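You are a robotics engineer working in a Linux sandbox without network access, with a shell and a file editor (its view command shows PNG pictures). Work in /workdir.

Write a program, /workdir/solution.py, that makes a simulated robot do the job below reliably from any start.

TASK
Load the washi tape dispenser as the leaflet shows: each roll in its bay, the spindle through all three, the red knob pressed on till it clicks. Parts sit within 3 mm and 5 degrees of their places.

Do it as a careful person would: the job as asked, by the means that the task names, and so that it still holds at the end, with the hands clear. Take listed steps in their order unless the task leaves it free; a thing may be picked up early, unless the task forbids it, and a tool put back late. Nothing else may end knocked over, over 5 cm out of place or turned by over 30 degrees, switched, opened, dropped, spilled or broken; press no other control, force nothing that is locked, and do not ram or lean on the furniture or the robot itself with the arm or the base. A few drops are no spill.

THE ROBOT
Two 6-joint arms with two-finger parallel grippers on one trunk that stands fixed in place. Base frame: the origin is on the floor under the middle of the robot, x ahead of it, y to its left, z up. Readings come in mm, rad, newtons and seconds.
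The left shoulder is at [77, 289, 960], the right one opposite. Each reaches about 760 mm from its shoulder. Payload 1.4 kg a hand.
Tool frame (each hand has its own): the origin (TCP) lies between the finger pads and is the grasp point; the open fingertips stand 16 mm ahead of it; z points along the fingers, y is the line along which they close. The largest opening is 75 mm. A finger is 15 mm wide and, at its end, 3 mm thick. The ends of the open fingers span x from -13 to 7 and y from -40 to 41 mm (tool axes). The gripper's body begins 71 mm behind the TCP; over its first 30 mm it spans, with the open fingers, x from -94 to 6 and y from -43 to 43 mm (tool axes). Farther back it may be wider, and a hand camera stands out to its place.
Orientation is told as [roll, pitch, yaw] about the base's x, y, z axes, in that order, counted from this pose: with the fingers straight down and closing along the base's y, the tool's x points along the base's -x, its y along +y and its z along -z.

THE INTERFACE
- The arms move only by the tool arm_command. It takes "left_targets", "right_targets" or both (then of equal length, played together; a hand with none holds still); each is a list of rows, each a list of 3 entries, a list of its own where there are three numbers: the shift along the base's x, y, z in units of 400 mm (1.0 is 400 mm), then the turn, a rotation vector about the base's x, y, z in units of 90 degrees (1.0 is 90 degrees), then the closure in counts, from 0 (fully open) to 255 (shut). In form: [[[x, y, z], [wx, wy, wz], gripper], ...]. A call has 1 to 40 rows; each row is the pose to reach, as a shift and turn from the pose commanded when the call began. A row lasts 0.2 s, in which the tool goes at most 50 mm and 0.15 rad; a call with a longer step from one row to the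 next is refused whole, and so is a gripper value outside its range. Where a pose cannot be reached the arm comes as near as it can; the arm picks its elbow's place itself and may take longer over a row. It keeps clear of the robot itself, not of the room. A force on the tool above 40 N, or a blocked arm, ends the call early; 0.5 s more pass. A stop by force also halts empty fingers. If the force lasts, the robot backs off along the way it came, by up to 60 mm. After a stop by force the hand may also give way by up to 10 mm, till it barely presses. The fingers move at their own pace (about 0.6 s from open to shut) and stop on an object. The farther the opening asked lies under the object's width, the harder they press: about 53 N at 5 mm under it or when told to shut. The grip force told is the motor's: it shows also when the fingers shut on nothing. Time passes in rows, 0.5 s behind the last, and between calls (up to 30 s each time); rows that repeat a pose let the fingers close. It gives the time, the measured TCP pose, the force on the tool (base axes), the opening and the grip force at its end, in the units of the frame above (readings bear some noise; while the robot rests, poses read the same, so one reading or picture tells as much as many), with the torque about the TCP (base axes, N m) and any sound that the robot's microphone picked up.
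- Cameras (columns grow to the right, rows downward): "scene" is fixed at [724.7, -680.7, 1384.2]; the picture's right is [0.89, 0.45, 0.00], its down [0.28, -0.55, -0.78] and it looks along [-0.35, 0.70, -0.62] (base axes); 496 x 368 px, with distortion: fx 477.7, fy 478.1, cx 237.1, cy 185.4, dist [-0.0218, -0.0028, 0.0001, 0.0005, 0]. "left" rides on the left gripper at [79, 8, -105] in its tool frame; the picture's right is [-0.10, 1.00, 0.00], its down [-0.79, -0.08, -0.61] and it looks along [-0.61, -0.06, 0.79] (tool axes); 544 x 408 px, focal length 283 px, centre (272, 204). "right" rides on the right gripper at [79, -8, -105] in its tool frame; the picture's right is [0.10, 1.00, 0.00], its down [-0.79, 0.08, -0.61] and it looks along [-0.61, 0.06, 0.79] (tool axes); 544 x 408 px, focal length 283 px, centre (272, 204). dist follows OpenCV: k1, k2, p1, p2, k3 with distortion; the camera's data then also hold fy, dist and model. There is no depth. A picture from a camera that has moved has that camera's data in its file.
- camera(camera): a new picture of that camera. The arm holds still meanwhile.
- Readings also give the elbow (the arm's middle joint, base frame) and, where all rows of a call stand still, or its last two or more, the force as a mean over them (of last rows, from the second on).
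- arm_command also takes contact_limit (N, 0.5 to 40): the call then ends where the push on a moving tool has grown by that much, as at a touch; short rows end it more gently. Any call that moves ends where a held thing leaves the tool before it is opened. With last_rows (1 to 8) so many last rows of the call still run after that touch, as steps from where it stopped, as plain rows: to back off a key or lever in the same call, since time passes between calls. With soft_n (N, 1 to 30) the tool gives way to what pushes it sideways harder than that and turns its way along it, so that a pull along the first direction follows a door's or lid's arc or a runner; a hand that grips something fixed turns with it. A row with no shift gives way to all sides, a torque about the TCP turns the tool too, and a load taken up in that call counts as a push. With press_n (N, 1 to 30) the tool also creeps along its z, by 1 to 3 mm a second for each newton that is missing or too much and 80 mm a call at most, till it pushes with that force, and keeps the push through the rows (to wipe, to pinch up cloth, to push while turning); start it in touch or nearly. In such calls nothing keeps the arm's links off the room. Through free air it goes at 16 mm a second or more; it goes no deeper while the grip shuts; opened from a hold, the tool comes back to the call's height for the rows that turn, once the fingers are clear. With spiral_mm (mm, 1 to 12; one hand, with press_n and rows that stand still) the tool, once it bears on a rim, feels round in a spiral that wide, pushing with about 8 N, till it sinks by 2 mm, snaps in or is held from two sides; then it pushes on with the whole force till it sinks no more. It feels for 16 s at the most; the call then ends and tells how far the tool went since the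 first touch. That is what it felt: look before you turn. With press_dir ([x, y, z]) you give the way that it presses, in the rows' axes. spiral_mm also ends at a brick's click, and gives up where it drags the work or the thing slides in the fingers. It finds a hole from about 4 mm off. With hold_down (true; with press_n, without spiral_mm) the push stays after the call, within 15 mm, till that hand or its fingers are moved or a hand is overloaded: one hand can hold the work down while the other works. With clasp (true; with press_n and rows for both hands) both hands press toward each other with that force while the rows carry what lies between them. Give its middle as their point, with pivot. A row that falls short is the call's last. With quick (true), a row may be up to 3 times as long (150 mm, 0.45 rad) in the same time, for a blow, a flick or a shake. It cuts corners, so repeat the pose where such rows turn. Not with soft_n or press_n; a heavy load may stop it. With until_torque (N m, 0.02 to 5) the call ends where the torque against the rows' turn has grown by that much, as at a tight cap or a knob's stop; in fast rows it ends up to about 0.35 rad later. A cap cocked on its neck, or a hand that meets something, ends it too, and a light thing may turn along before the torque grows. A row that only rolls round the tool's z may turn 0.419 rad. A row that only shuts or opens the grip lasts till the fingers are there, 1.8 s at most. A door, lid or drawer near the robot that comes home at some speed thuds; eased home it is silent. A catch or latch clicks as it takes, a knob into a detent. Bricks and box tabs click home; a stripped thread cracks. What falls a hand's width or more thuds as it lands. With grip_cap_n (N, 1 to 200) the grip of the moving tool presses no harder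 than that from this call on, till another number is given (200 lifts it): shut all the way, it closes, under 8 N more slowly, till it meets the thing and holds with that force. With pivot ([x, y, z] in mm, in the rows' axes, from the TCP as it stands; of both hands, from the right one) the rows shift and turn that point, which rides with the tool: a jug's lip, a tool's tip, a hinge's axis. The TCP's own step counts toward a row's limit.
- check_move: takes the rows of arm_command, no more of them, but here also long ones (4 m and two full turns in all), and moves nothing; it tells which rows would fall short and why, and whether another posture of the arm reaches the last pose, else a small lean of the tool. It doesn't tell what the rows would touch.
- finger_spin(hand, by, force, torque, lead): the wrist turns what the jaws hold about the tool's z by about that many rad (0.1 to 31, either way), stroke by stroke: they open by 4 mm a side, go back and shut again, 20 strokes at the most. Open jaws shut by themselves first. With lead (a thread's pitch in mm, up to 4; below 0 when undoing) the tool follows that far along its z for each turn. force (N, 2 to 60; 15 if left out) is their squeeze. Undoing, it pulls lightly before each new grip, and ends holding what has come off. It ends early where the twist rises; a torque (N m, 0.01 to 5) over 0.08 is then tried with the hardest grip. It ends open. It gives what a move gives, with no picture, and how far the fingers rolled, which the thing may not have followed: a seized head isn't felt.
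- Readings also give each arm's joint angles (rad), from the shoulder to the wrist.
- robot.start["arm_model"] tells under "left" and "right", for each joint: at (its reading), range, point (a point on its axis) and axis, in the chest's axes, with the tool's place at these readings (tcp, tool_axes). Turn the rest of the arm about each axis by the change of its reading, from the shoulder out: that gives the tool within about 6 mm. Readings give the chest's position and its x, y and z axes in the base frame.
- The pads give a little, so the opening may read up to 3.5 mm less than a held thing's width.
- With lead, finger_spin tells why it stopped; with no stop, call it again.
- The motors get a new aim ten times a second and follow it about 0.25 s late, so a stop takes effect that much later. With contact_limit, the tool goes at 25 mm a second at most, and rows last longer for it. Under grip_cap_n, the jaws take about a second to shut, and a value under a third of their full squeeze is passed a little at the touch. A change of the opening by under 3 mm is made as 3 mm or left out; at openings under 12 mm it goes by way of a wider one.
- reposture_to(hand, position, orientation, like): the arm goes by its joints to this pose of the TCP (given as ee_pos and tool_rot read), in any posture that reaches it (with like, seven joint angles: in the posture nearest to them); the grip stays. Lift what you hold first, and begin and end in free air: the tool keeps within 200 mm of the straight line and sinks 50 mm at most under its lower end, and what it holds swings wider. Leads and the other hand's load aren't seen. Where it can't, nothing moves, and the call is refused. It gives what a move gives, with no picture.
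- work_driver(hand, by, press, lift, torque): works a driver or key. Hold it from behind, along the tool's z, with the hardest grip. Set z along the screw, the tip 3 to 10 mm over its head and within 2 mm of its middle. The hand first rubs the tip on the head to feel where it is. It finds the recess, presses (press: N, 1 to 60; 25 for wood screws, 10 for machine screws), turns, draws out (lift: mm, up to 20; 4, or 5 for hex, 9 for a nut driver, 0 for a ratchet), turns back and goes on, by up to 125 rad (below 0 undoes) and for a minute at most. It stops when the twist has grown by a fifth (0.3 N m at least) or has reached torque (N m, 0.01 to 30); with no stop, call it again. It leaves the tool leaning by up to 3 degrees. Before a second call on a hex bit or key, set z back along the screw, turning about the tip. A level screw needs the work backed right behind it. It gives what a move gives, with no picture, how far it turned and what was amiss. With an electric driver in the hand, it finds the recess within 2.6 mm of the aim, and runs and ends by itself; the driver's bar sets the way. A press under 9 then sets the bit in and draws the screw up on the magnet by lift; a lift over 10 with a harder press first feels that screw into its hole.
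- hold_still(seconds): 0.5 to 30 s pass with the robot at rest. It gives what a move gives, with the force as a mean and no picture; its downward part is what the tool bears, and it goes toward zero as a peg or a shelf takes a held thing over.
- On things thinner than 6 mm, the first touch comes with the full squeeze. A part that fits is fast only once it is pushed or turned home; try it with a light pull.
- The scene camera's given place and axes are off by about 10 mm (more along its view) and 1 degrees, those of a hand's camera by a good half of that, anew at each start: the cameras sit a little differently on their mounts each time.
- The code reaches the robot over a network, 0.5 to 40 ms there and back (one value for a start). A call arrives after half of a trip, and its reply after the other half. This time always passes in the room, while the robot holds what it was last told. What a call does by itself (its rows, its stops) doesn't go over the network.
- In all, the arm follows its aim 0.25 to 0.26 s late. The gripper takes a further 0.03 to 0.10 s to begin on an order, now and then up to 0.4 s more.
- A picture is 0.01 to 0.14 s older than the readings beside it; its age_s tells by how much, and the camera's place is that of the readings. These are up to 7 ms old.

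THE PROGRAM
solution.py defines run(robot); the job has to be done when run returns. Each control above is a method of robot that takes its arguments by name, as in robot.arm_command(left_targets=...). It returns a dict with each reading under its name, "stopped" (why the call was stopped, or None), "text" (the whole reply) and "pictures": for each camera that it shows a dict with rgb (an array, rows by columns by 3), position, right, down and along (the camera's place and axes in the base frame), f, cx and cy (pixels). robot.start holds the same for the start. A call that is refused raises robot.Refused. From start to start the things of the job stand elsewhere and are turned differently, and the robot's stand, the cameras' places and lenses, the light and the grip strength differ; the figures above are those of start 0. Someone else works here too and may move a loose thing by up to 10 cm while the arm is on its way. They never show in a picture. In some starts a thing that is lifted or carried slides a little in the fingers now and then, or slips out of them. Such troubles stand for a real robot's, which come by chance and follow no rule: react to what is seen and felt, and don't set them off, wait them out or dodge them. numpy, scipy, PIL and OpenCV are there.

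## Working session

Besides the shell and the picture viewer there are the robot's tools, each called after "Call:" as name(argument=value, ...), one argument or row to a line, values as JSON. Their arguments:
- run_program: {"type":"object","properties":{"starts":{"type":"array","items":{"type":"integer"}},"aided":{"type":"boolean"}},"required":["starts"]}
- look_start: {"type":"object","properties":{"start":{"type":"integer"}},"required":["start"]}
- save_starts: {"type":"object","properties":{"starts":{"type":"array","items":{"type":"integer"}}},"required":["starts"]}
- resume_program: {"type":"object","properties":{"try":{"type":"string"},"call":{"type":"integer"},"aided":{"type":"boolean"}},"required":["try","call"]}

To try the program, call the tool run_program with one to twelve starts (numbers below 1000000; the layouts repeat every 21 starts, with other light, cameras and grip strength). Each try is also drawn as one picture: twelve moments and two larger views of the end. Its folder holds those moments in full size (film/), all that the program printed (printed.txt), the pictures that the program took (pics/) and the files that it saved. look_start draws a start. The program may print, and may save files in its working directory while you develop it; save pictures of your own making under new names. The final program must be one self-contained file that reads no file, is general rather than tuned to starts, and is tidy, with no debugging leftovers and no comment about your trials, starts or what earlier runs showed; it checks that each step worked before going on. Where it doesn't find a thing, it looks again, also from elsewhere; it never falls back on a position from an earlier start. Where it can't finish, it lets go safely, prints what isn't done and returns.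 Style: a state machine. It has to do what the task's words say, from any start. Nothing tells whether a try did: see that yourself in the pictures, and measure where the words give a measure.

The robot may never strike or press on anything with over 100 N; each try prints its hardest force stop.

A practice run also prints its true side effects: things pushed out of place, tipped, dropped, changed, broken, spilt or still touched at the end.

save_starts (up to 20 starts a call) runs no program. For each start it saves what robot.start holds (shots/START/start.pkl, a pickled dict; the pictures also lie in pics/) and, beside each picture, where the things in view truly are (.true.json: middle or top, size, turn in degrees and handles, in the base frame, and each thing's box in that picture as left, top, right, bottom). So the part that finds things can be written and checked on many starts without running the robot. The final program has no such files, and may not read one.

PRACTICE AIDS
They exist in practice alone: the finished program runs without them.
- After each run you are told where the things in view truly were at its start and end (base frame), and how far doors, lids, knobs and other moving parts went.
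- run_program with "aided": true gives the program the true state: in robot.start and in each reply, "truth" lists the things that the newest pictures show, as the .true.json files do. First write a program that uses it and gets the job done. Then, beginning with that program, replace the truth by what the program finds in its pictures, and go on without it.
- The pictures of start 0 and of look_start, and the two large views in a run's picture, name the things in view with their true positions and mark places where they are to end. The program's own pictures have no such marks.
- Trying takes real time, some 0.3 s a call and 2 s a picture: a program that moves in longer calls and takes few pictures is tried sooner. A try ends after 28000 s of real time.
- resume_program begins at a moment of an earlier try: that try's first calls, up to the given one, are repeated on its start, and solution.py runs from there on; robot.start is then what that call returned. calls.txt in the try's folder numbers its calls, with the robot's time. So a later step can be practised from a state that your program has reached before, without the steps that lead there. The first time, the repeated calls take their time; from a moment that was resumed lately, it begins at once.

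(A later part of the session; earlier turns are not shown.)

```bash
cd /workdir; sed -n 1,300p src/g_plan.py
```

```text
# ---------------------------------------------------------------- planning

LENGTHS = {"knob": KNOB_LENGTH, "spindle": HEAD_LENGTH, **{name: ROLLS[name][0] for name in ROLLS}}
WIDTHS = {"stand": OUTER - INNER, "knob": 2 * KNOB_RADIUS, "spindle": 2 * HEAD_RADIUS,
          **dict.fromkeys(ROLLS, 2 * ROLL_RADIUS)}          # between the pads
OPENING = 15.0                              # more than that, as the fingers come and go
HOVER = 60.0
CLUTTER_HEIGHT = 44.0
TRUNK = (168, 872), (130, 1030)             # front and top of the two blocks that the robot's body keeps within
PRESS = 24.0                                # N, that the knob may take
TRAVEL = SHAFT_LENGTH + PIN_LENGTH + 8      # of the spindle, from before the stand to its place
THREADED = {"spindle": 14.0, "knob": 6.0}   # so far short of its seat a part stays in place without a hand
TIGHT, BARE, FAIR, GOOD = -0.6, 0.1, 0.6, 1.2       # ease of a pose; see Space.ease_at


def grip(name, azimuth, tilt):
    """The tool's pose in a part's frame: the pads lie on its diameter and stay behind its leading face."""
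    R, middle = hand_turn(azimuth * DEG, tilt * DEG), np.array([0, 0, 8.0])
    pad = (np.array([[-6, 0, 15], [7, 0, 16], [7, 0, -8], [-25, 0, -8]]) - middle) @ R.T
    lead = pad[:2 if name in ROLLS else 4, 0].max()
    return pose(R, [LENGTHS[name] / 2 - (1.5 if name == "spindle" else 3) - lead, 0, 0] - R @ middle)


def loading_grips(name):
    """The grips by which a part can be put into the stand."""
    ways = {"spindle": [(180, -12), (180, 0), (180, -25), (0, 42), (180, 12), (0, 52)], "knob": [(0, 58), (0, 63), (0, 42)]}
    return [grip(name, *way) for way in ways.get(name, [(0, 58), (0, 63), (0, 45), (0, 30)])]


def shifting_grips(name):
    """The grips by which a thing can be moved about on the table."""
    if name == "stand":
        return [shift(k * (INNER + OUTER) / 2, 5, 50) @ pose(hand_turn(side * np.pi / 2, tilt * DEG)) @ shift(0, 0, -6)
                for k in (-1, 1) for side in (-1, 1) for tilt in (0, 15, 30, 45)]
    if name == "spindle":
        return [grip(name, 180, 0), grip(name, 0, 0), grip(name, 0, 30)]
    grips = [grip(name, 0, tilt) for tilt in (90, 105, 120, 128, 135, 75, 60, 45, 20, 0)]
    return grips + [HALF_TURN @ G for G in grips if name == "knob"]


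def laying_poses(name):
    """The ways to lay a thing down, the best first. A knob that lies hole up is turned over by way of its side."""
    ways = resting_poses(name)
    return [np.array(ways[k]) for k in {"spindle": [1], "knob": [0, 2]}.get(name, [0])]


def spins(name, step=10, most=180):
    """Turns of a part about its axis, which change nothing."""
    return pose(about(0, [0.0] if name == "stand" else np.arange(-most, most + (most < 180), step) * DEG))


def hand_spheres(width):
    """Centres, radii and the clearance wanted of spheres that stand for the hand."""
    rows, half = [], width / 2
    table = np.array([[*front, *back, thick] for front, back, thick in FINGER])
    for level in (0, 0.3, 0.65, 1, 1.6, 2.2, 2.7, 3.2):
        fx, fz, bx, bz, thick = (np.interp(level, range(len(table)), column) for column in table.T)
        rows += [(fx + t * (bx - fx), k * (half + y), fz + t * (bz - fz), 0, 2 + level)
                 for t in np.linspace(0, 1, 2 + int(level + 0.7)) for k in (-1, 1) for y in (0, thick)]
    rows += [(x, y, -67, 6, 7) for x in (1, -29, -59, -89) for y in np.linspace(-half - 29, half + 29, 6)]
    rows += [(x, y, -86, 15, 8) for x in (-8, -44, -80) for y in (-29, 0, 29)]
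    rows += [(-44, 0, -120, 35, 10), (-44, 0, -150, 35, 10), (-78, 0, -115, 20, 8)]
    rows += [(84, 0, -112, 21, 7), (55, 0, -120, 12, 7), (25, 0, -125, 12, 7)]      # the camera on its bracket
    return np.array(rows, float)


@dataclass
class Move:
    """A way to take a thing and bring it somewhere."""
    ease: float
    arm: Arm
    thing: Thing
    grip: np.ndarray                        # the tool in the thing's frame
    spin: np.ndarray                        # the turn of that frame, which changes nothing, as it is taken
    end: np.ndarray                         # that frame as it is let go
    loads: bool = False                     # whether `end` is in the stand's frame, or else on the table


@dataclass
class Route:
    path: np.ndarray                        # joint angles
    cost: float
    ease: float                             # the least on the way
    safe: bool


def farness(places, M):
    """How far places on the table are from one, in mm; a turn counts too."""
    return np.linalg.norm((places - M)[..., :2, [0, 3]] * [60, 1], axis=(-2, -1))


def easiest(moves):
    return max(moves, key=lambda move: move.ease, default=None)


class Space(Scene):
    """Judges poses of the arms, and finds routes and viewpoints."""

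    def __init__(self, arms):
        super().__init__(arms)
        self.shyness = 0.0                  # more room for the robot's own parts, once it has asked for that
        self.rest = None                    # pose of the spindle's rest
        self.rest_solid = Solid().block((-36, 36), (-17, 17), (0, REST_HEIGHT + 1), 0)

    def note_rest(self):
        """The rest is wherever the spindle is seen lying on it."""
        spindle = self.things["spindle"]
        if spindle in self.known() and not spindle.handled and spindle.origin[2, 3] > REST_HEIGHT - 4:
            M = self.pose(spindle)
            self.rest = pose(about(2, heading(M)), [*apply(M, [[50.5, 0, 0]])[0, :2], self.table])

    def other(self, arm):
        return self.arms[arm is self.arms[0]]

    def held(self, arm):
        return next((t for t in self.known() if t.parent is arm), None)

    def spheres(self, arm, q, width, load=None):
        """Centres of the spheres of an arm at these joint angles, their radii and the clearance wanted."""
        rows = hand_spheres(width)
        if load is not None:
            edges = load.solid.edges[:, :3]
            points = apply(load.origin, edges[::len(edges) // 90 + 1])
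            rows = np.vstack([rows, np.c_[points, np.tile([0, 6], (len(points), 1))]])
        elbow, heel, end, wrist, motor, M = arm.links(q + arm.error[:6])
        limb = [wrist, motor, elbow] + [end + (heel - end) * t for t in (0, 0.25, 0.5, 0.75, 1)]
        centres = np.concatenate([apply(M, rows[:, :3]), np.stack(limb, -2)], -2)
        return apply(arm.frames(arm.error)[0], centres), np.r_[rows[:, 3], [42] * 8], np.r_[rows[:, 4], [12] * 8]

    def distance(self, points, poses):
        """From the points to the room and to the things, which `poses` may leave out or put elsewhere.
        There is no room under a thing, since hands come from above."""
        height = points[..., 2] - self.table
        trunk = np.min([np.maximum(points[..., 0] - front, points[..., 2] - top) for front, top in TRUNK], 0)
        out = np.minimum(height, trunk - self.shyness)
        if self.leaflet:
            out = np.minimum(out, self.before_leaflet(points) - 10)
            clutter = np.maximum(look_up(self.open, points) - 6, height - CLUTTER_HEIGHT)
            out = np.minimum(out, np.maximum(clutter, 0.12 * clutter))      # its outline is only roughly known
        bodies = [(t.solid, poses[t] if t in poses else self.pose(t), 0 if t is self.stand else 1.5) for t in self.known()]
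        for solid, M, margin in bodies + [(self.rest_solid, self.rest, 1)]:
            if M is not None:
                low = height < M[2, 3] - self.table + 140
                raised = np.maximum(points[low], [-np.inf, -np.inf, min(M[2, 3], self.table + REST_HEIGHT)])
                out[low] = np.minimum(out[low], solid.distance(apply(inv(M), raised)) - margin)
        return out

    def ease_at(self, arm, q, width, poses, load=None, beside=None):
        """How well an arm keeps from its limits and from obstacles: 0 is touching, 1 is the
        clearance wanted, and more than 2 isn't told. `beside` holds postures of the other arm."""
        ease = (arm.room(q) / 0.12).clip(max=2)
        chosen = ease > TIGHT
        if chosen.any():
            centres, radii, wanted = self.spheres(arm, q[chosen], width, load)
            free = (self.distance(centres, poses) - radii) / wanted
            free[:, wanted < 3] += 0.4
            if beside is not None:
                other = self.other(arm)
                theirs, sizes, _ = self.spheres(other, np.array(beside), other.width, self.held(other))
                some, others = ((r > 0) | (np.arange(len(r)) % 5 == 0) for r in (radii, sizes))
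                theirs, sizes = theirs[:, others].reshape(-1, 3), np.tile(sizes[others], len(beside))
                apart = np.array([(cdist(c, theirs) - sizes).min(1) for c in centres[:, some]])
                free[:, some] = np.minimum(free[:, some], (apart - radii[some] - 12 - self.shyness) / 15)
            ease[chosen] = np.minimum(ease[chosen], free.min(1))
        return ease

    def ease_now(self, arm):
        return self.ease_at(arm, arm.q[None], arm.width, {}, None, [self.other(arm).q])[0]

    def ease(self, arm, tools, width, poses, beside=None):
        """The same for tool poses that are come at from above. Level fingers are preferred."""
        flat = tools.reshape(-1, 4, 4)
        q = arm.joints(flat)
        reach = np.minimum(arm.room(q), arm.room(arm.joints(above(flat, HOVER))))
        ease = reach / 0.12
        chosen = ease > TIGHT
        ease[chosen] = np.minimum(ease[chosen], self.ease_at(arm, q[chosen], width, poses, None, beside))
        return (ease + 0.15 * reach.clip(0, 0.7) - 0.6 * flat[:, 2, 1] ** 2).reshape(tools.shape[:-2])

    def parked(self, arm):
        """Out of the other arm's way, with the table in view."""
        places = [(290 - k, arm.side * (300 - k), 1000) for k in (0, 20, 40, 60)]
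        q = arm.joints(pose(hand_turn(-arm.side * 45 * DEG, 15 * DEG), places))
        return q[self.ease_at(arm, q, 75, {}).clip(max=1.8).argmax()]

    def aside(self, arm):
        """Low over the table on the arm's own side, for a hand that holds something."""
        load, spots = self.held(arm), GRID[::8, ::8][np.minimum(self.inland, self.open)[::8, ::8] > 40]
        turns = about(2, np.arange(-90, 91, 30) * DEG) @ arm.tool()[:3, :3]
        tools = pose(turns[:, None], np.c_[spots, np.full(len(spots), self.table + 125)]).reshape(-1, 4, 4)
        q = arm.joints(tools)
        ease = self.ease_at(arm, q, arm.width, {load: None}, load).clip(max=1.8)
        return q[np.argmax(ease + arm.side * tools[:, 1, 3].clip(-200, 200) / 400 - 0.2 * np.abs(q - arm.q).max(1))]

    def route(self, arm, goal, width, beside):
        """The best way to these joint angles, while the other arm is in the posture `beside`."""
        load, other = self.held(arm), self.other(arm)
        nodes = [self.parked(arm), arm.joints(pose(hand_turn(-arm.side * 25 * DEG, 10 * DEG), (360, arm.side * 90, 900)))]
        for q in (arm.q, goal, (arm.q + goal) / 2):
            M = arm.tool(q)
            home, away = (unit([*d[:2], 0]) for d in (arm.base - M[:3, 3], M[:3, 3] - other.tool(beside)[:3, 3]))
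            steps = [30 * UP, 70 * UP, 130 * UP, 30 * UP + 60 * home, 90 * UP + 110 * home, 35 * UP + 60 * away,
                     15 * UP - 60 * M[:3, 2]]
            nodes += list(arm.joints(pose(p=steps) @ M))
        nodes = np.array([arm.q, goal] + [q for q in nodes if arm.room(q) > 0.03])
        poses = {t: None for t in self.known() if load and load in (t, t.parent)}

        def leg(a, b):
            length = np.linalg.norm((b - a) * [500, 400, 350, 200, 180, 100]) + 1
            q = np.linspace(a, b, int(length / 18) + 3)
            ease = self.ease_at(arm, q, width, poses, load, [beside])
            toll = 1 + 10 * (1.8 - ease).clip(min=0) ** 2 + 300 * (ease < 0.3)
            if load:
                toll += 2 * (look_up(self.inland, arm.tool(q)[:, :3, 3]) < 25)
            return length * toll.mean() + 15, ease.min(), toll.max()
        cost, least, toll = leg(arm.q, goal)
        if toll < 1.5:
            return Route([goal], cost, least, True)
        legs = np.zeros((len(nodes), len(nodes), 3))
        for i, j in zip(*np.triu_indices(len(nodes), 1)):
            legs[i, j] = legs[j, i] = leg(nodes[i], nodes[j])
        before, way = dijkstra(legs[..., 0], indices=1, return_predecessors=True)[1], [0]
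        while way[-1] != 1:
            way.append(before[way[-1]])
        costs, eases, _ = legs[way[:-1], way[1:]].T
        ends = [self.ease_at(arm, q[None], width, poses, load, b)[0] for q, b in ((arm.q, [beside]), (goal, None))]
        return Route(nodes[way[1:]], costs.sum(), eases.min(), eases.min() > min(0.4, *ends) - 0.15)

    def viewpoint(self, arm, target, toward, weights, beside=None, things=()):
        """Joint angles for a look at the origin of the frame `target`, as nearly from the direction `toward`
        as the weights of its axes ask, with these things in sight while the other arm works `beside`."""
        other = self.other(arm)
        beside = [other.q] if beside is None else beside
        turns = np.array([hand_turn(*np.array([az, tilt, roll]) * DEG) for az in range(-135, 136, 15)
                          for tilt in range(-20, 61, 10) for roll in (-45, -22, 0, 22, 45)])
        tools = np.concatenate([pose(turns, target[:3, 3] - turns[..., 2] * far) for far in (65, 100, 150, 220)])
        q = arm.joints(tools)
        eyes = (tools @ arm.mount)[:, :3, 3]
        rays = apply(inv(target), eyes)
        far = np.linalg.norm(rays, axis=1)
        score = -((rays / far[:, None] - unit(toward)) ** 2) @ weights - far / 250 - 0.12 * np.abs(q - arm.q).max(1)
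        order = [i for i in np.argsort(-score) if arm.room(q[i]) > 0.12][:1500]
        ease = self.ease_at(arm, q[order], 75, {}, None, [other.q, *beside])
        score[order] += 0.6 * ease.clip(max=1.8)
        order = sorted(np.array(order)[ease > 1.1], key=lambda i: -score[i])[:60]
        hand, covers = hand_solid(round(other.width)), inv(other.tool(beside[-1]))
        points = [apply(M, t.solid.edges[::len(t.solid.edges) // 60 + 1, :3]) for t, M in things]
        for i in order:
            for p in points:
                score[i] -= 1.5 * hand.hides(apply(covers, eyes[i:i + 1])[0], apply(covers, p), 2).mean()
        barred = []
        for i in sorted(order, key=lambda i: -score[i]):
            if len(barred) < 5 and all(np.abs(q[i] - p).max() > 0.4 for p in barred):
                if self.route(arm, q[i], 75, other.q).ease > min(FAIR + 0.2, self.ease_now(arm) - 0.1):
                    return q[i]
                barred.append(q[i])
        return arm.q


class Planner(Space):
    """Chooses grips, and places for the stand and for parts that lie badly. Where a method
    takes `poses`, it reckons with things at these poses, or away where they are None."""

    def taking(self, arm, thing, G, M, poses, beside=None):
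        """Best ease of holding a thing at M by this grip, and the spin of the thing's frame for it."""
        turns = spins(thing.name)
        if thing.name in ROLLS:
            turns = np.concatenate([turns, HALF_TURN @ turns])
        tools = M[..., None, :, :] @ (turns @ G)
        ease = self.ease(arm, tools, WIDTHS[thing.name] + OPENING, {**poses, thing: None}, beside)
        return ease.max(-1), turns[ease.argmax(-1)]

    def loading(self, arm, thing, G, stand, poses):
        """Best ease of loading a part by this grip, and the part's pose in the stand's frame for it."""
        name = thing.name
        ends = np.concatenate([seat @ spins(name, *((6, 6) if name in ROLLS else (10, 60))) for seat in seats(name)])
        width, poses = WIDTHS[name] + 8, {**poses, thing: None, self.stand: None}
        if name in ROLLS:
            stages = [shift(0, 0, 3) @ ends]
        else:
            stages = [ends @ shift(-back, 0, 0) for back in ((0, TRAVEL / 2, TRAVEL) if name == "spindle" else (0, 30))]
        tools = stand[..., None, :, :] @ (np.array(stages) @ G)[:, None]
        ease = self.ease(arm, tools, width, poses).min(0)
        if name not in ROLLS:
            q = arm.joints(tools[0])
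            q += arm.strain(q, PRESS * arm.side * stand[..., None, :3, 0], inv(G)[:3, 3])
            ease = np.minimum(ease, 0.5 + arm.room(q) / 0.12)
        rows = hand_spheres(width)
        own = (self.stand.solid.distance(apply(stages[0] @ G, rows[:, :3])) - rows[:, 3]) / rows[:, 4]
        spin = np.arccos(np.abs(ends[:, 2, 2]).clip(max=1))
        ease = np.minimum(ease, 1.2 + 1.5 * own.min(1)) - (1.5 if name in ROLLS else 0.2) * spin
        crossing = arm.side * ends[:, 0, 0] < 0     # from the other arm's side, it hides the part from that
        ease = np.where(crossing, np.minimum(ease, 0.3 * ease), ease)
        return ease.max(-1).reshape(stand.shape[:-2]), ends[ease.argmax(-1)].reshape(stand.shape)

    def hands_for(self, thing):
        return {"spindle": self.arms[1:], "knob": self.arms[:1]}.get(thing.name, self.arms)
```

```bash
cd /workdir; sed -n 300,521p src/g_plan.py
```

```text
    def where(self, thing, poses):
        return poses[thing] if thing in poses else self.pose(thing)

    def loose(self):
        """The parts that lie on the table, in their order."""
        return [t for t in self.known() if t is not self.stand and t.parent is None]

    def in_stand(self, thing):
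        return inv(self.pose(self.stand)) @ self.pose(thing)

    def misfit(self, part):
        """How far a part is from its seat, and the angle of its axis with the seat's."""
        M = min((inv(seat) @ self.in_stand(part) for seat in seats(part.name)), key=lambda M: -M[0, 0])
        return np.linalg.norm(M[:3, 3]), np.arccos(min(M[0, 0], 1))

    def shortfall(self, part):
        """How far the spindle or the knob has yet to go along the stand's axis; infinite if it is off that."""
        M = inv(seats(part.name)[0]) @ self.in_stand(part)
        return -M[0, 3] if np.linalg.norm(M[1:3, 3]) < 8 and M[0, 0] > 0.98 else np.inf

    def threaded(self, part):
        """Whether the spindle is in the stand's bore, or the knob on its pin, if only part of the way."""
        return part.name not in ROLLS and self.shortfall(part) < PIN_LENGTH + SHAFT_LENGTH * (part.name == "spindle")

    def loaded(self, part):
        if part.parent is not self.stand or part not in self.known():
            return False
        if part.name in ROLLS:
            return (np.array(self.misfit(part)) < (4, 9 * DEG)).all()
        return self.shortfall(part) < THREADED[part.name]

    def strays(self):
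        """The parts that have fallen onto the stand."""
        return [t for t in self.known() if t.parent is self.stand and not self.loaded(t) and not self.threaded(t)]

    def can_load(self, move):
        """Whether the held part can be loaded as it lies in the fingers, where the stand is now."""
        G = inv(spun(move.thing.origin, inv(move.grip)[:3, 1]))
        return self.loading(move.arm, move.thing, G, self.pose(self.stand), {})[0] > -0.3

    def direct(self, thing, poses):
        """The easiest way to take a part as it lies and load it."""
        moves = []
        for arm in self.hands_for(thing):
            for rank, G in enumerate(loading_grips(thing.name)):
                ease, spin = self.taking(arm, thing, G, self.where(thing, poses), poses)
                then, end = self.loading(arm, thing, G, self.where(self.stand, poses), poses) if ease > -1 else (-1, None)
                ease = min(ease, then) + 0.1 * max(ease, then) - 0.08 * rank
                moves.append(Move(ease, arm, thing, G, spin, end, True))
        return easiest(moves)

    def regrip(self, part, beside=None):
        """The easiest grip on the spindle or the knob when it is on the stand's axis already."""
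        (arm,), moves = self.hands_for(part), []
        for rank, G in enumerate(loading_grips(part.name)):
            ease, spin = self.taking(arm, part, G, self.pose(part), {self.stand: None}, beside)
            end = spun(seats(part.name)[0], (self.in_stand(part) @ spin)[:3, 1])
            moves.append(Move(ease - 0.08 * rank, arm, part, G, spin, end, True))
        return easiest(moves)

    def prospect(self, poses):
        """Zero if all parts can be loaded one after the other with ease, else less. A bad way into the
        stand counts most, since it doesn't help to lay the part elsewhere."""
        poses, stand, total = dict(poses), self.where(self.stand, poses), 0
        for part in (t for t in self.loose() if self.where(t, poses) is not None):
            ease = way_in = self.direct(part, poses).ease
            if ease < GOOD + 0.3 and part.name != "spindle":
                way_in = max(self.loading(arm, part, G, stand, dict.fromkeys(self.loose()))[0]
                             for arm in self.hands_for(part) for G in loading_grips(part.name))
            total -= sum(0.3 * np.clip(GOOD + 0.3 - e, 0, 1.5) + (e < FAIR) for e in (ease, way_in, way_in))
            poses[part] = None
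        return total

    def free_places(self, thing, M, poses):
        """Places on the table for a thing that is turned like one of the poses M."""
        spots = GRID[::5, ::5].reshape(-1, 2)
        spots = spots[(look_up(self.inland, spots) > (52 if thing is self.stand else 42)) & (look_up(self.open, spots) > 40)]
        places = (pose(p=np.c_[spots, np.full(len(spots), self.table)])[:, None] @ M).reshape(-1, 4, 4)
        return places[self.room_round(thing, places, poses) > 9]

    def room_round(self, thing, places, poses):
        if thing is self.stand:
            points = apply(places, [(x, y, 0) for x in range(-66, 67, 33) for y in range(-48, 49, 24)])
        else:
            points = apply(places, thing.solid.edges[::len(thing.solid.edges) // 40 + 1, :3])
        points[..., 2] = self.table + 13
        return np.minimum(self.distance(points, {**poses, thing: None}), look_up(self.inland, points) + 5).min(1)

    def stand_goal(self):
        """The best place to work at, the parts that lie there, and what it is worth."""
        left, right = self.arms
        spindle, knob, now = self.things["spindle"], self.things["knob"], self.pose(self.stand)
        away, gone = {t: None for t in self.loose() if t is not spindle}, {t: None for t in self.loose()}
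        places = self.free_places(self.stand, pose(about(2, np.arange(-110, -29, 10) * DEG)), away)
        grips = loading_grips("spindle")
        if spindle in gone:
            eases = [self.taking(right, spindle, G, self.pose(spindle), {**gone, self.stand: None})[0] for G in grips]
            grips = [G for G, ease in zip(grips, eases) if ease >= min(FAIR, max(eases))]
        work = np.minimum(np.max([self.loading(right, spindle, G, places, gone)[0] for G in grips], 0),
                          self.loading(left, knob, loading_grips("knob")[0], places, gone)[0]).clip(max=1.7)
        carry = np.max([np.minimum(self.taking(arm, self.stand, G, now, gone)[0],
                                   self.taking(arm, self.stand, G, places, gone)[0])
                        for arm in self.arms for G in shifting_grips("stand")], 0)
        lying = np.array([self.room_round(self.stand, places, {**gone, t: self.pose(t)}) < 9 for t in away])
        lying = lying.reshape(len(away), len(places)).T
        worth = (2 * work + 0.6 * carry.clip(0, GOOD) - lying.sum(1)
                 - np.linalg.norm(places[:, :2, 3] - now[:2, 3], axis=1) / 500)
        goals = []
        for i in np.argsort(-worth)[:40]:
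            blockers = [t for t, there in zip(away, lying[i]) if there]
            poses = {self.stand: places[i], **dict.fromkeys(blockers)}
            goals.append((worth[i] + self.prospect(poses), places[i], blockers))
        return max(goals, key=lambda goal: goal[0])

    def stand_move(self, goal):
        """Bring the stand to the goal, or to a place from which other grips can do so."""
        places = self.free_places(self.stand, pose(about(2, np.arange(0, 360, 15) * DEG)), {})
        places = np.concatenate([[self.pose(self.stand), goal], places])
        ways = [(arm, G) for arm in self.arms for G in shifting_grips("stand")]
        ease = np.array([self.taking(arm, self.stand, G, places, {})[0] for arm, G in ways]).clip(max=1.7)
        detour = sum(farness(places, M) for M in places[:2]) / 600
        worth = np.where(np.arange(len(places)) == 1, 9.0, -9.0)
        for _ in range(2):
            onward = np.minimum(ease, worth).max(1, keepdims=True)
            worth = np.maximum(worth, np.minimum(ease, onward).max(0) - 0.4 - detour)
        worth[0] = -9
        total = np.minimum(np.minimum(ease[:, :1], ease), worth) - 0.002 * np.arange(len(ways))[:, None] % 0.008
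        k, i = np.unravel_index(total.argmax(), total.shape)
        return Move(min(ease[k, 0], ease[k, i]), ways[k][0], self.stand, ways[k][1], np.eye(4), places[i])

    def carrying(self, part, places):
        """For each of these places, the easiest move that brings the part there."""
        moves = [Move(-9, None, part, None, None, place) for place in places]
        for arm in self.arms:
            for G in shifting_grips(part.name):
                ease, spin = self.taking(arm, part, G, self.pose(part), {})
                if ease > TIGHT:
                    for i, (then, turn) in enumerate(zip(*self.taking(arm, part, G, places, {}))):
                        moves[i] = easiest([moves[i], Move(min(ease, then, 1.7), arm, part, G, spin, places[i] @ turn)])
        return [move for move in moves if move.ease > TIGHT]

    def shifts_of(self, part, poses):
        """The most promising ways to lay a part down elsewhere, each with its prospect."""
        moves = []
        for ways in laying_poses(part.name):
            places = self.free_places(part, ways, {})
            places = places[self.room_round(part, places, poses) > 9]
            if len(places) and not any(move.ease > BARE for move in moves):
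                moves += self.carrying(part, np.random.default_rng(0).permutation(places)[:400])
        if not moves:
            return []
        ends = np.array([move.end for move in moves])
        again = np.max([self.taking(arm, part, G, ends, poses)[0]
                        for arm in self.hands_for(part) for G in loading_grips(part.name)[::2]], 0)
        worth = (np.array([move.ease for move in moves]) + again.clip(0, 1.7)
                 + look_up(self.inland, ends[:, :3, 3]).clip(max=70) / 100 - farness(ends, self.pose(part)) / 600)
        out = []
        for i in np.argsort(-worth):
            if len(out) < 12 and all(farness(ends[i], move.end) > 35 for _, move in out):
                risk = np.less(moves[i].ease, (BARE, FAIR)).sum()
                out.append((worth[i] / 3 - risk + self.prospect({**poses, part: ends[i]}), moves[i]))
        return out

    def best_shift(self, parts, poses):
        options = [option for part in parts for option in self.shifts_of(part, poses)]
        return max(options, key=lambda option: option[0], default=(0, None))[1]

    def laying(self, move, source):
        """The move changed so that it lays the held thing down near its goal on the table, or else near its source."""
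        arm, thing, wanted = move.arm, move.thing, move.end
        ways = np.concatenate(laying_poses(thing.name))
        if move.loads:
            wanted = pose(about(2, heading(self.pose(thing))), [*source, self.table]) @ ways[0]
        places = np.concatenate([[wanted], self.free_places(thing, ways, {})])
        ease, spin = self.taking(arm, thing, move.grip, places, {})
        ease[0] -= 9 * (self.room_round(thing, places[:1], {})[0] < 5)
        i = np.argmax(ease.clip(max=GOOD) - farness(places, wanted) / 300)
        return Move(ease[i], arm, thing, move.grip, move.spin, places[i] @ spin[i])

    def unsettled(self):
        """Whether the stand is empty and at a place where some part can't be loaded well."""
        held = {t: None for t in self.known() if isinstance(t.parent, Arm)}
        return not any(t.parent is self.stand for t in self.known()) and self.prospect(held) < -2

    def resettling(self):
        """A move that brings the empty stand nearer to a good place to work at, if that is worth while."""
        now = self.prospect({})
        if now > -0.45:
            return None
        _, goal, blockers = self.stand_goal()
        #D say('goal',goal[:2,3],round(heading(goal)/DEG),[b.name for b in blockers],'now %.1f'%now,'then %.1f'%self.prospect({self.stand: goal, **dict.fromkeys(blockers)}))
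        if self.prospect({self.stand: goal, **dict.fromkeys(blockers)}) - 0.3 * len(blockers) < now + 0.4:
            return None
        if blockers:
            return self.best_shift(blockers[:1], {self.stand: goal, **dict.fromkeys(blockers[1:])})
        return self.stand_move(goal)

    def next_move(self, part, shifts):
        """The next move toward loading this part; `shifts` counts how often each thing has been moved."""
        inside = [t for t in self.known() if t.parent is self.stand]
        if part in inside and self.threaded(part):
            return self.regrip(part)
        if part.name in ROLLS and any(map(self.threaded, inside)):
            return None
        move = None
        if inside:
            move = self.best_shift(self.strays(), {})
        elif shifts.total() < 8:
            move = self.resettling()
        if move and move.ease > BARE:
            return move
        move = self.direct(part, {})
        if move.ease < (BARE if part.name == "spindle" else FAIR):
            others = [t for t in self.loose() if t is not part and t.name != "spindle"]
            helping = [t for t in others if self.direct(part, {t: None}).ease > move.ease + 0.2]
            other = self.best_shift([t for t in (part, *helping) if shifts[t] < 4], {})
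            if other and min(other.ease, self.direct(part, {other.thing: other.end}).ease) > move.ease + 0.1:
                move = other
            elif other and move.ease < TIGHT:
                move = other
        return move if move.ease > TIGHT else None
```

```bash
cd /workdir; cat src/h_work.py
```

```text
# ---------------------------------------------------------------- skills

STAND_WEIGHT, STAND_MIDDLE = 5.8, (0, 0, 15)
LIFT = 45.0
SPAN = SHAFT_LENGTH + (HEAD_LENGTH + KNOB_LENGTH) / 2       # from the head's middle to the seated knob's
FLEX = 0.68                                 # mm for each newton that the hands press together with
# A roll comes down clear of its neighbours: its heights over the seat, and its offsets along the axis there.
DESCENT = (68, 55, 32)
ENTRY = {"teal": (5, 5, 2), "pink": (2, 2, 0), "yellow": (-2.3, -2.3, -2)}


class Changed(Exception):
    """Things aren't as the plan took them to be."""


class Worker(Body):
    """Looks, takes things and puts them down."""

    def __init__(self, robot):
        super().__init__(robot)
        self.world = Planner(self.arms)
        self.stand, self.other = self.world.stand, self.world.other
        self.views = []                     # the newest pictures
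        self.alarms = Counter()             # how often each thing was missed while the work was on another

    def picture(self, arm):
        return View(self.robot.camera(camera=arm.hand)["pictures"][arm.hand], arm, self.arms)

    def look(self, arms, things):
        """Refine the poses of the things from new pictures; tells the best score of each that was in sight."""
        for arm in self.arms:
            self.world.age(arm, arm.q)
        self.views, scores = [self.picture(arm) for arm in arms], {}
        #D before=snap(self)
        for view in self.views:
            for thing in things:
                score = self.world.track(view, thing)
                #D note_track(self,view,thing,score)
                if score is not None:
                    scores[thing] = max(score, scores.get(thing, 0))
        #D note_look(self,before,things)
        return scores

    def confirm(self, arms, *things, hidden=False):
        """See that the things are in their places. With `hidden`, or in a hand, they may be out of sight."""
        scores = self.look(arms, things)
        for thing in things:
            if scores.get(thing, hidden or isinstance(thing.parent, Arm)) < Scene.SEEN:
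                raise Changed(f"the {thing.name} isn't where it was expected")

    def watch(self, arm, *things):
        """See these things and look over all others, since they may have been moved meanwhile."""
        world = self.world
        before = {t: world.pose(t) for t in world.known() if t.parent is None}
        scores = self.look([arm, self.other(arm)], world.known())
        for thing in things:
            if scores.get(thing, 0) < Scene.SEEN:
                raise Changed(f"the {thing.name} isn't where it was expected")
        for other, M in before.items():
            score = scores.get(other, 1) if self.alarms[other] < 3 else 1
            missing = score < Scene.SURE and not world.find_again(other, self.views, score) and score < 0.15
            if missing or np.linalg.norm((world.pose(other) - M)[:2, 3]) > 20:
                self.alarms[other] += 1
                raise Changed(f"the {other.name} isn't where it was")

    def go(self, arm, goal, width=None):
        """Travel to these joint angles, while the fingers open to this width. An idle arm makes way."""
        world, other, span = self.world, self.other(arm), max(arm.width, width or 0)
        if np.abs(goal - arm.q).max() < 0.02:
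            if width is not None and arm.closure != closure_for(width):
                self.set_fingers(arm, width)
            return
        route, parked = world.route(arm, goal, span, other.q), world.parked(other)
        if route.ease < GOOD + 0.3 and not world.held(other) and np.abs(parked - other.q).max() > 0.1:
            first, then = world.route(other, parked, other.width, arm.q), world.route(arm, goal, span, parked)
            if first.safe and first.cost + then.cost < route.cost + 500 and then.ease > route.ease:
                #D say('go',other.hand,len(first.path),round(first.ease,1),'makes way',round(route.ease,1))
                self.follow({other: first.path}, FAST)
                route = then
        #D say('go',arm.hand,len(route.path),round(route.ease,1))
        if not route.safe:
            raise Changed("there is no free way")
        arm.closure = arm.closure if width is None else closure_for(width)
        self.follow({arm: route.path}, FAST if route.ease > FAIR else 0.6 * FAST)

    def park(self, arm):
        self.go(arm, self.world.parked(arm), 75)

    def miss(self, arm, M):
        distance, angle = gap(arm.tool(), M)
        return np.hypot(distance, 50 * angle)

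    def glide(self, arm, M, speed=SLOW, within=0.0, free=True):
        """Go straight to a pose. With `within`, make up for what the joints fall short by."""
        for attempt in range(4):
            path = arm.joints(line(arm.tool(), M, 5))
            if arm.room(path[-1]) < min(-0.3, arm.room(arm.q)):
                raise Changed("a pose is out of reach")
            self.follow({arm: path}, GENTLE if attempt else speed, free=free)
            #D say('  glide',arm.hand,attempt,'miss %.1f'%self.miss(arm,M),M[:3,3]-arm.tool()[:3,3])
            if not 0 < within < self.miss(arm, M):
                return
            if self.miss(arm, M) > (8 if attempt > 1 else 12):
                raise Changed("something is in the way")

    def reach_for(self, move, watchful=True):
        """Bring the open fingers round a thing, by sight."""
        arm, thing, world = move.arm, move.thing, self.world
        marks = [self.stand] if thing.parent is self.stand else []

        def tool(height):
            return above(world.pose(thing) @ move.spin @ move.grip, height)
        self.go(arm, arm.joints(tool(HOVER)), WIDTHS[thing.name] + OPENING)
        if watchful:
            self.watch(arm, thing)
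        else:
            self.confirm([arm], *marks, thing)
        for height, within in ((24, 2), (0, 1.5)):
            self.glide(arm, tool(height), within=within)
            self.confirm([arm], *marks, thing, hidden=True)
        if self.miss(arm, tool(0)) > 1.5:
            self.glide(arm, tool(0), GENTLE, 1)

    def clasp(self, move):
        """Shut the fingers on a thing, which they centre between them."""
        arm, thing, world = move.arm, move.thing, self.world
        place = inv(arm.tool()) @ world.pose(thing) @ move.spin
        self.set_fingers(arm, 0)
        #D say('clasp',thing.name,arm.width,untwist(place@move.grip)*[1,1,1,57,57,57])
        off = untwist(place @ move.grip) * [1, 0, 1, 0, 1, 0]
        world.put(thing, arm.tool() @ twist(off) @ inv(move.grip), (1, 0.4, 1), (DEG, 2 * DEG, DEG), arm)
        thing.handled = True
        arm.push_point = apply(thing.origin, [STAND_MIDDLE if thing is self.stand else (0, 0, 0)])[0]
        self.check_hold(arm)

    def holds(self, arm):
        return -6 < arm.width - WIDTHS[self.world.held(arm).name] < 3

    def check_hold(self, arm):
        if not self.holds(arm):
            raise Changed(f"the {self.world.held(arm).name} isn't held well")

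    def lift(self, arm, height=LIFT):
        if self.world.held(arm) is self.stand:
            self.bear({arm: STAND_WEIGHT * UP})
        self.glide(arm, shift(0, 0, height) @ arm.tool())
        self.check_hold(arm)

    def pick_up(self, move):
        """Lift what has been clasped. If it is caught on something, put it back and let go."""
        arm, thing, rest = move.arm, move.thing, move.arm.tool()
        self.lift(arm)
        if arm.tool()[2, 3] - rest[2, 3] < LIFT - 18:
            self.glide(arm, rest, free=False)
            self.let_go(arm, WIDTHS[thing.name])
            self.world.lose(thing)
            raise Changed(f"the {thing.name} doesn't come up")
        self.confirm([arm], thing)

    def holding(self, move, M):
        """The tool's pose that brings what it holds to M."""
        place = move.thing.origin
        return M @ inv(place if move.thing is self.stand else spun(place, inv(move.grip)[:3, 1]))

    def loading_pose(self, move, place):
        return self.holding(move, self.world.pose(self.stand) @ place)

    def let_go(self, arm, width):
        if arm.push.any():
            self.bear({arm: np.zeros(3)})
        self.set_fingers(arm, width + OPENING - 3)

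    def withdraw(self, arm, height=LIFT):
        self.glide(arm, above(arm.tool(), height))

    def leave_in_stand(self, arm):
        """Let go of a part that has reached its seat, or is threaded, and take the hand away."""
        world, part = self.world, self.world.held(arm)
        place = seats(part.name)[0]
        if part.name not in ROLLS:
            place = place @ shift(-max(world.shortfall(part), -2), 0, 0)
        self.let_go(arm, WIDTHS[part.name])
        world.put(part, world.pose(self.stand) @ place, (1.5, 0.7, 0.7), (0, 0.7 * DEG, 0.7 * DEG), self.stand)
        self.withdraw(arm)

    def lay_down(self, move):
        """Set the held thing down on the table, or as near to that as the fingers allow."""
        arm, thing, world = move.arm, move.thing, self.world
        height, hand = move.end[2, 3] - world.table, hand_spheres(arm.width)

        def tool(over):
            M = self.holding(move, pose(move.end[:3, :3], [*move.end[:2, 3], height]))
            lowest = (apply(M, hand[:, :3])[:, 2] - hand[:, 3]).min()
            return shift(0, 0, world.table + over + max(0, 1 - lowest)) @ M
        self.park(self.other(arm))
        self.go(arm, arm.joints(tool(40)))
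        self.check_hold(arm)
        self.watch(arm, thing)
        self.glide(arm, tool(10), within=2)
        self.confirm([arm], thing)
        self.glide(arm, tool(-1), GENTLE, free=False)
        self.let_go(arm, WIDTHS[thing.name])
        world.lay(thing, pose(move.end[:3, :3], [*world.pose(thing)[:2, 3], world.table + height]), 3, 3 * DEG)
        self.withdraw(arm)
        self.confirm([arm], thing)

    def bring(self, move, place, within, arms):
        """Bring the held part to a place in the stand's frame, by sight. `within` gives what may be
        left along the stand's axes in mm, and of the angle."""
        arm, thing, world = move.arm, move.thing, self.world
        for attempt in range(5):
            self.glide(arm, self.loading_pose(move, place), within=min(within[:3]))
            self.check_hold(arm)
            self.confirm(arms, self.stand, thing)
            now = world.in_stand(thing)
            off = np.abs([*(now - place)[:3, 3], np.linalg.norm(np.cross(now[:3, 0], place[:3, 0]))]) / within
            #D say('bring',thing.name,place[:3,3],'off',(now-place)[:3,3],'%.1f'%(off[3]*within[3]*57),'in hand',untwist(spun(thing.origin,inv(move.grip)[:3,1])@move.grip)*[1,1,1,57,57,57])
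            if off.max() < 1 + 0.2 * attempt:
                return
        if off.max() > 2.5:
            raise Changed(f"the {thing.name} can't be lined up")

    def arrive(self, move, start, entry, middle, toward, weights):
        """Carry the part to `start`, in the stand's frame. The other hand's camera takes a place from which
        it sees the part at `entry`, and where it is clear of the way to the seat and up from there."""
        world, arm, other = self.world, move.arm, self.other(move.arm)
        self.go(arm, arm.joints(self.loading_pose(move, start)))
        self.check_hold(arm)
        stand = world.pose(self.stand)
        start, entering, seated = (self.loading_pose(move, place) for place in (start, entry, move.end))
        way = [above(seated, LIFT), *line(entering, seated, 30), *line(entering, start, 30), entering]
        beside, things = arm.joints(np.array(way)), [(move.thing, stand @ entry), (self.stand, stand)]
        self.go(other, world.viewpoint(other, stand @ shift(*middle), toward, weights, beside, things), 75)
        self.watch(arm, self.stand, move.thing)
        if not world.can_load(move):
            raise Changed(f"the {move.thing.name} can't be loaded as it is held")

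    def working_in(self, move, place, radius, nod):
        """Joint angles that take the held part to a place in the stand's frame, circling."""
        goal = self.world.pose(self.stand) @ place
        now = spun(self.world.pose(move.thing), goal[:3, 1])
        return [move.arm.joints(self.holding(move, M)) for M in circling(now, goal, radius, nod)]

    def squeeze(self, paths, force, rows=8):
        """Take both hands along their paths, while they come to push toward each other with this force."""
        axis = self.world.pose(self.stand)[:3, 0]
        self.follow(paths, GENTLE, {self.left: force * axis, self.right: -force * axis}, rows, free=False)

    def clicked(self):
        return "snap" in self.heard or "click" in self.heard
```

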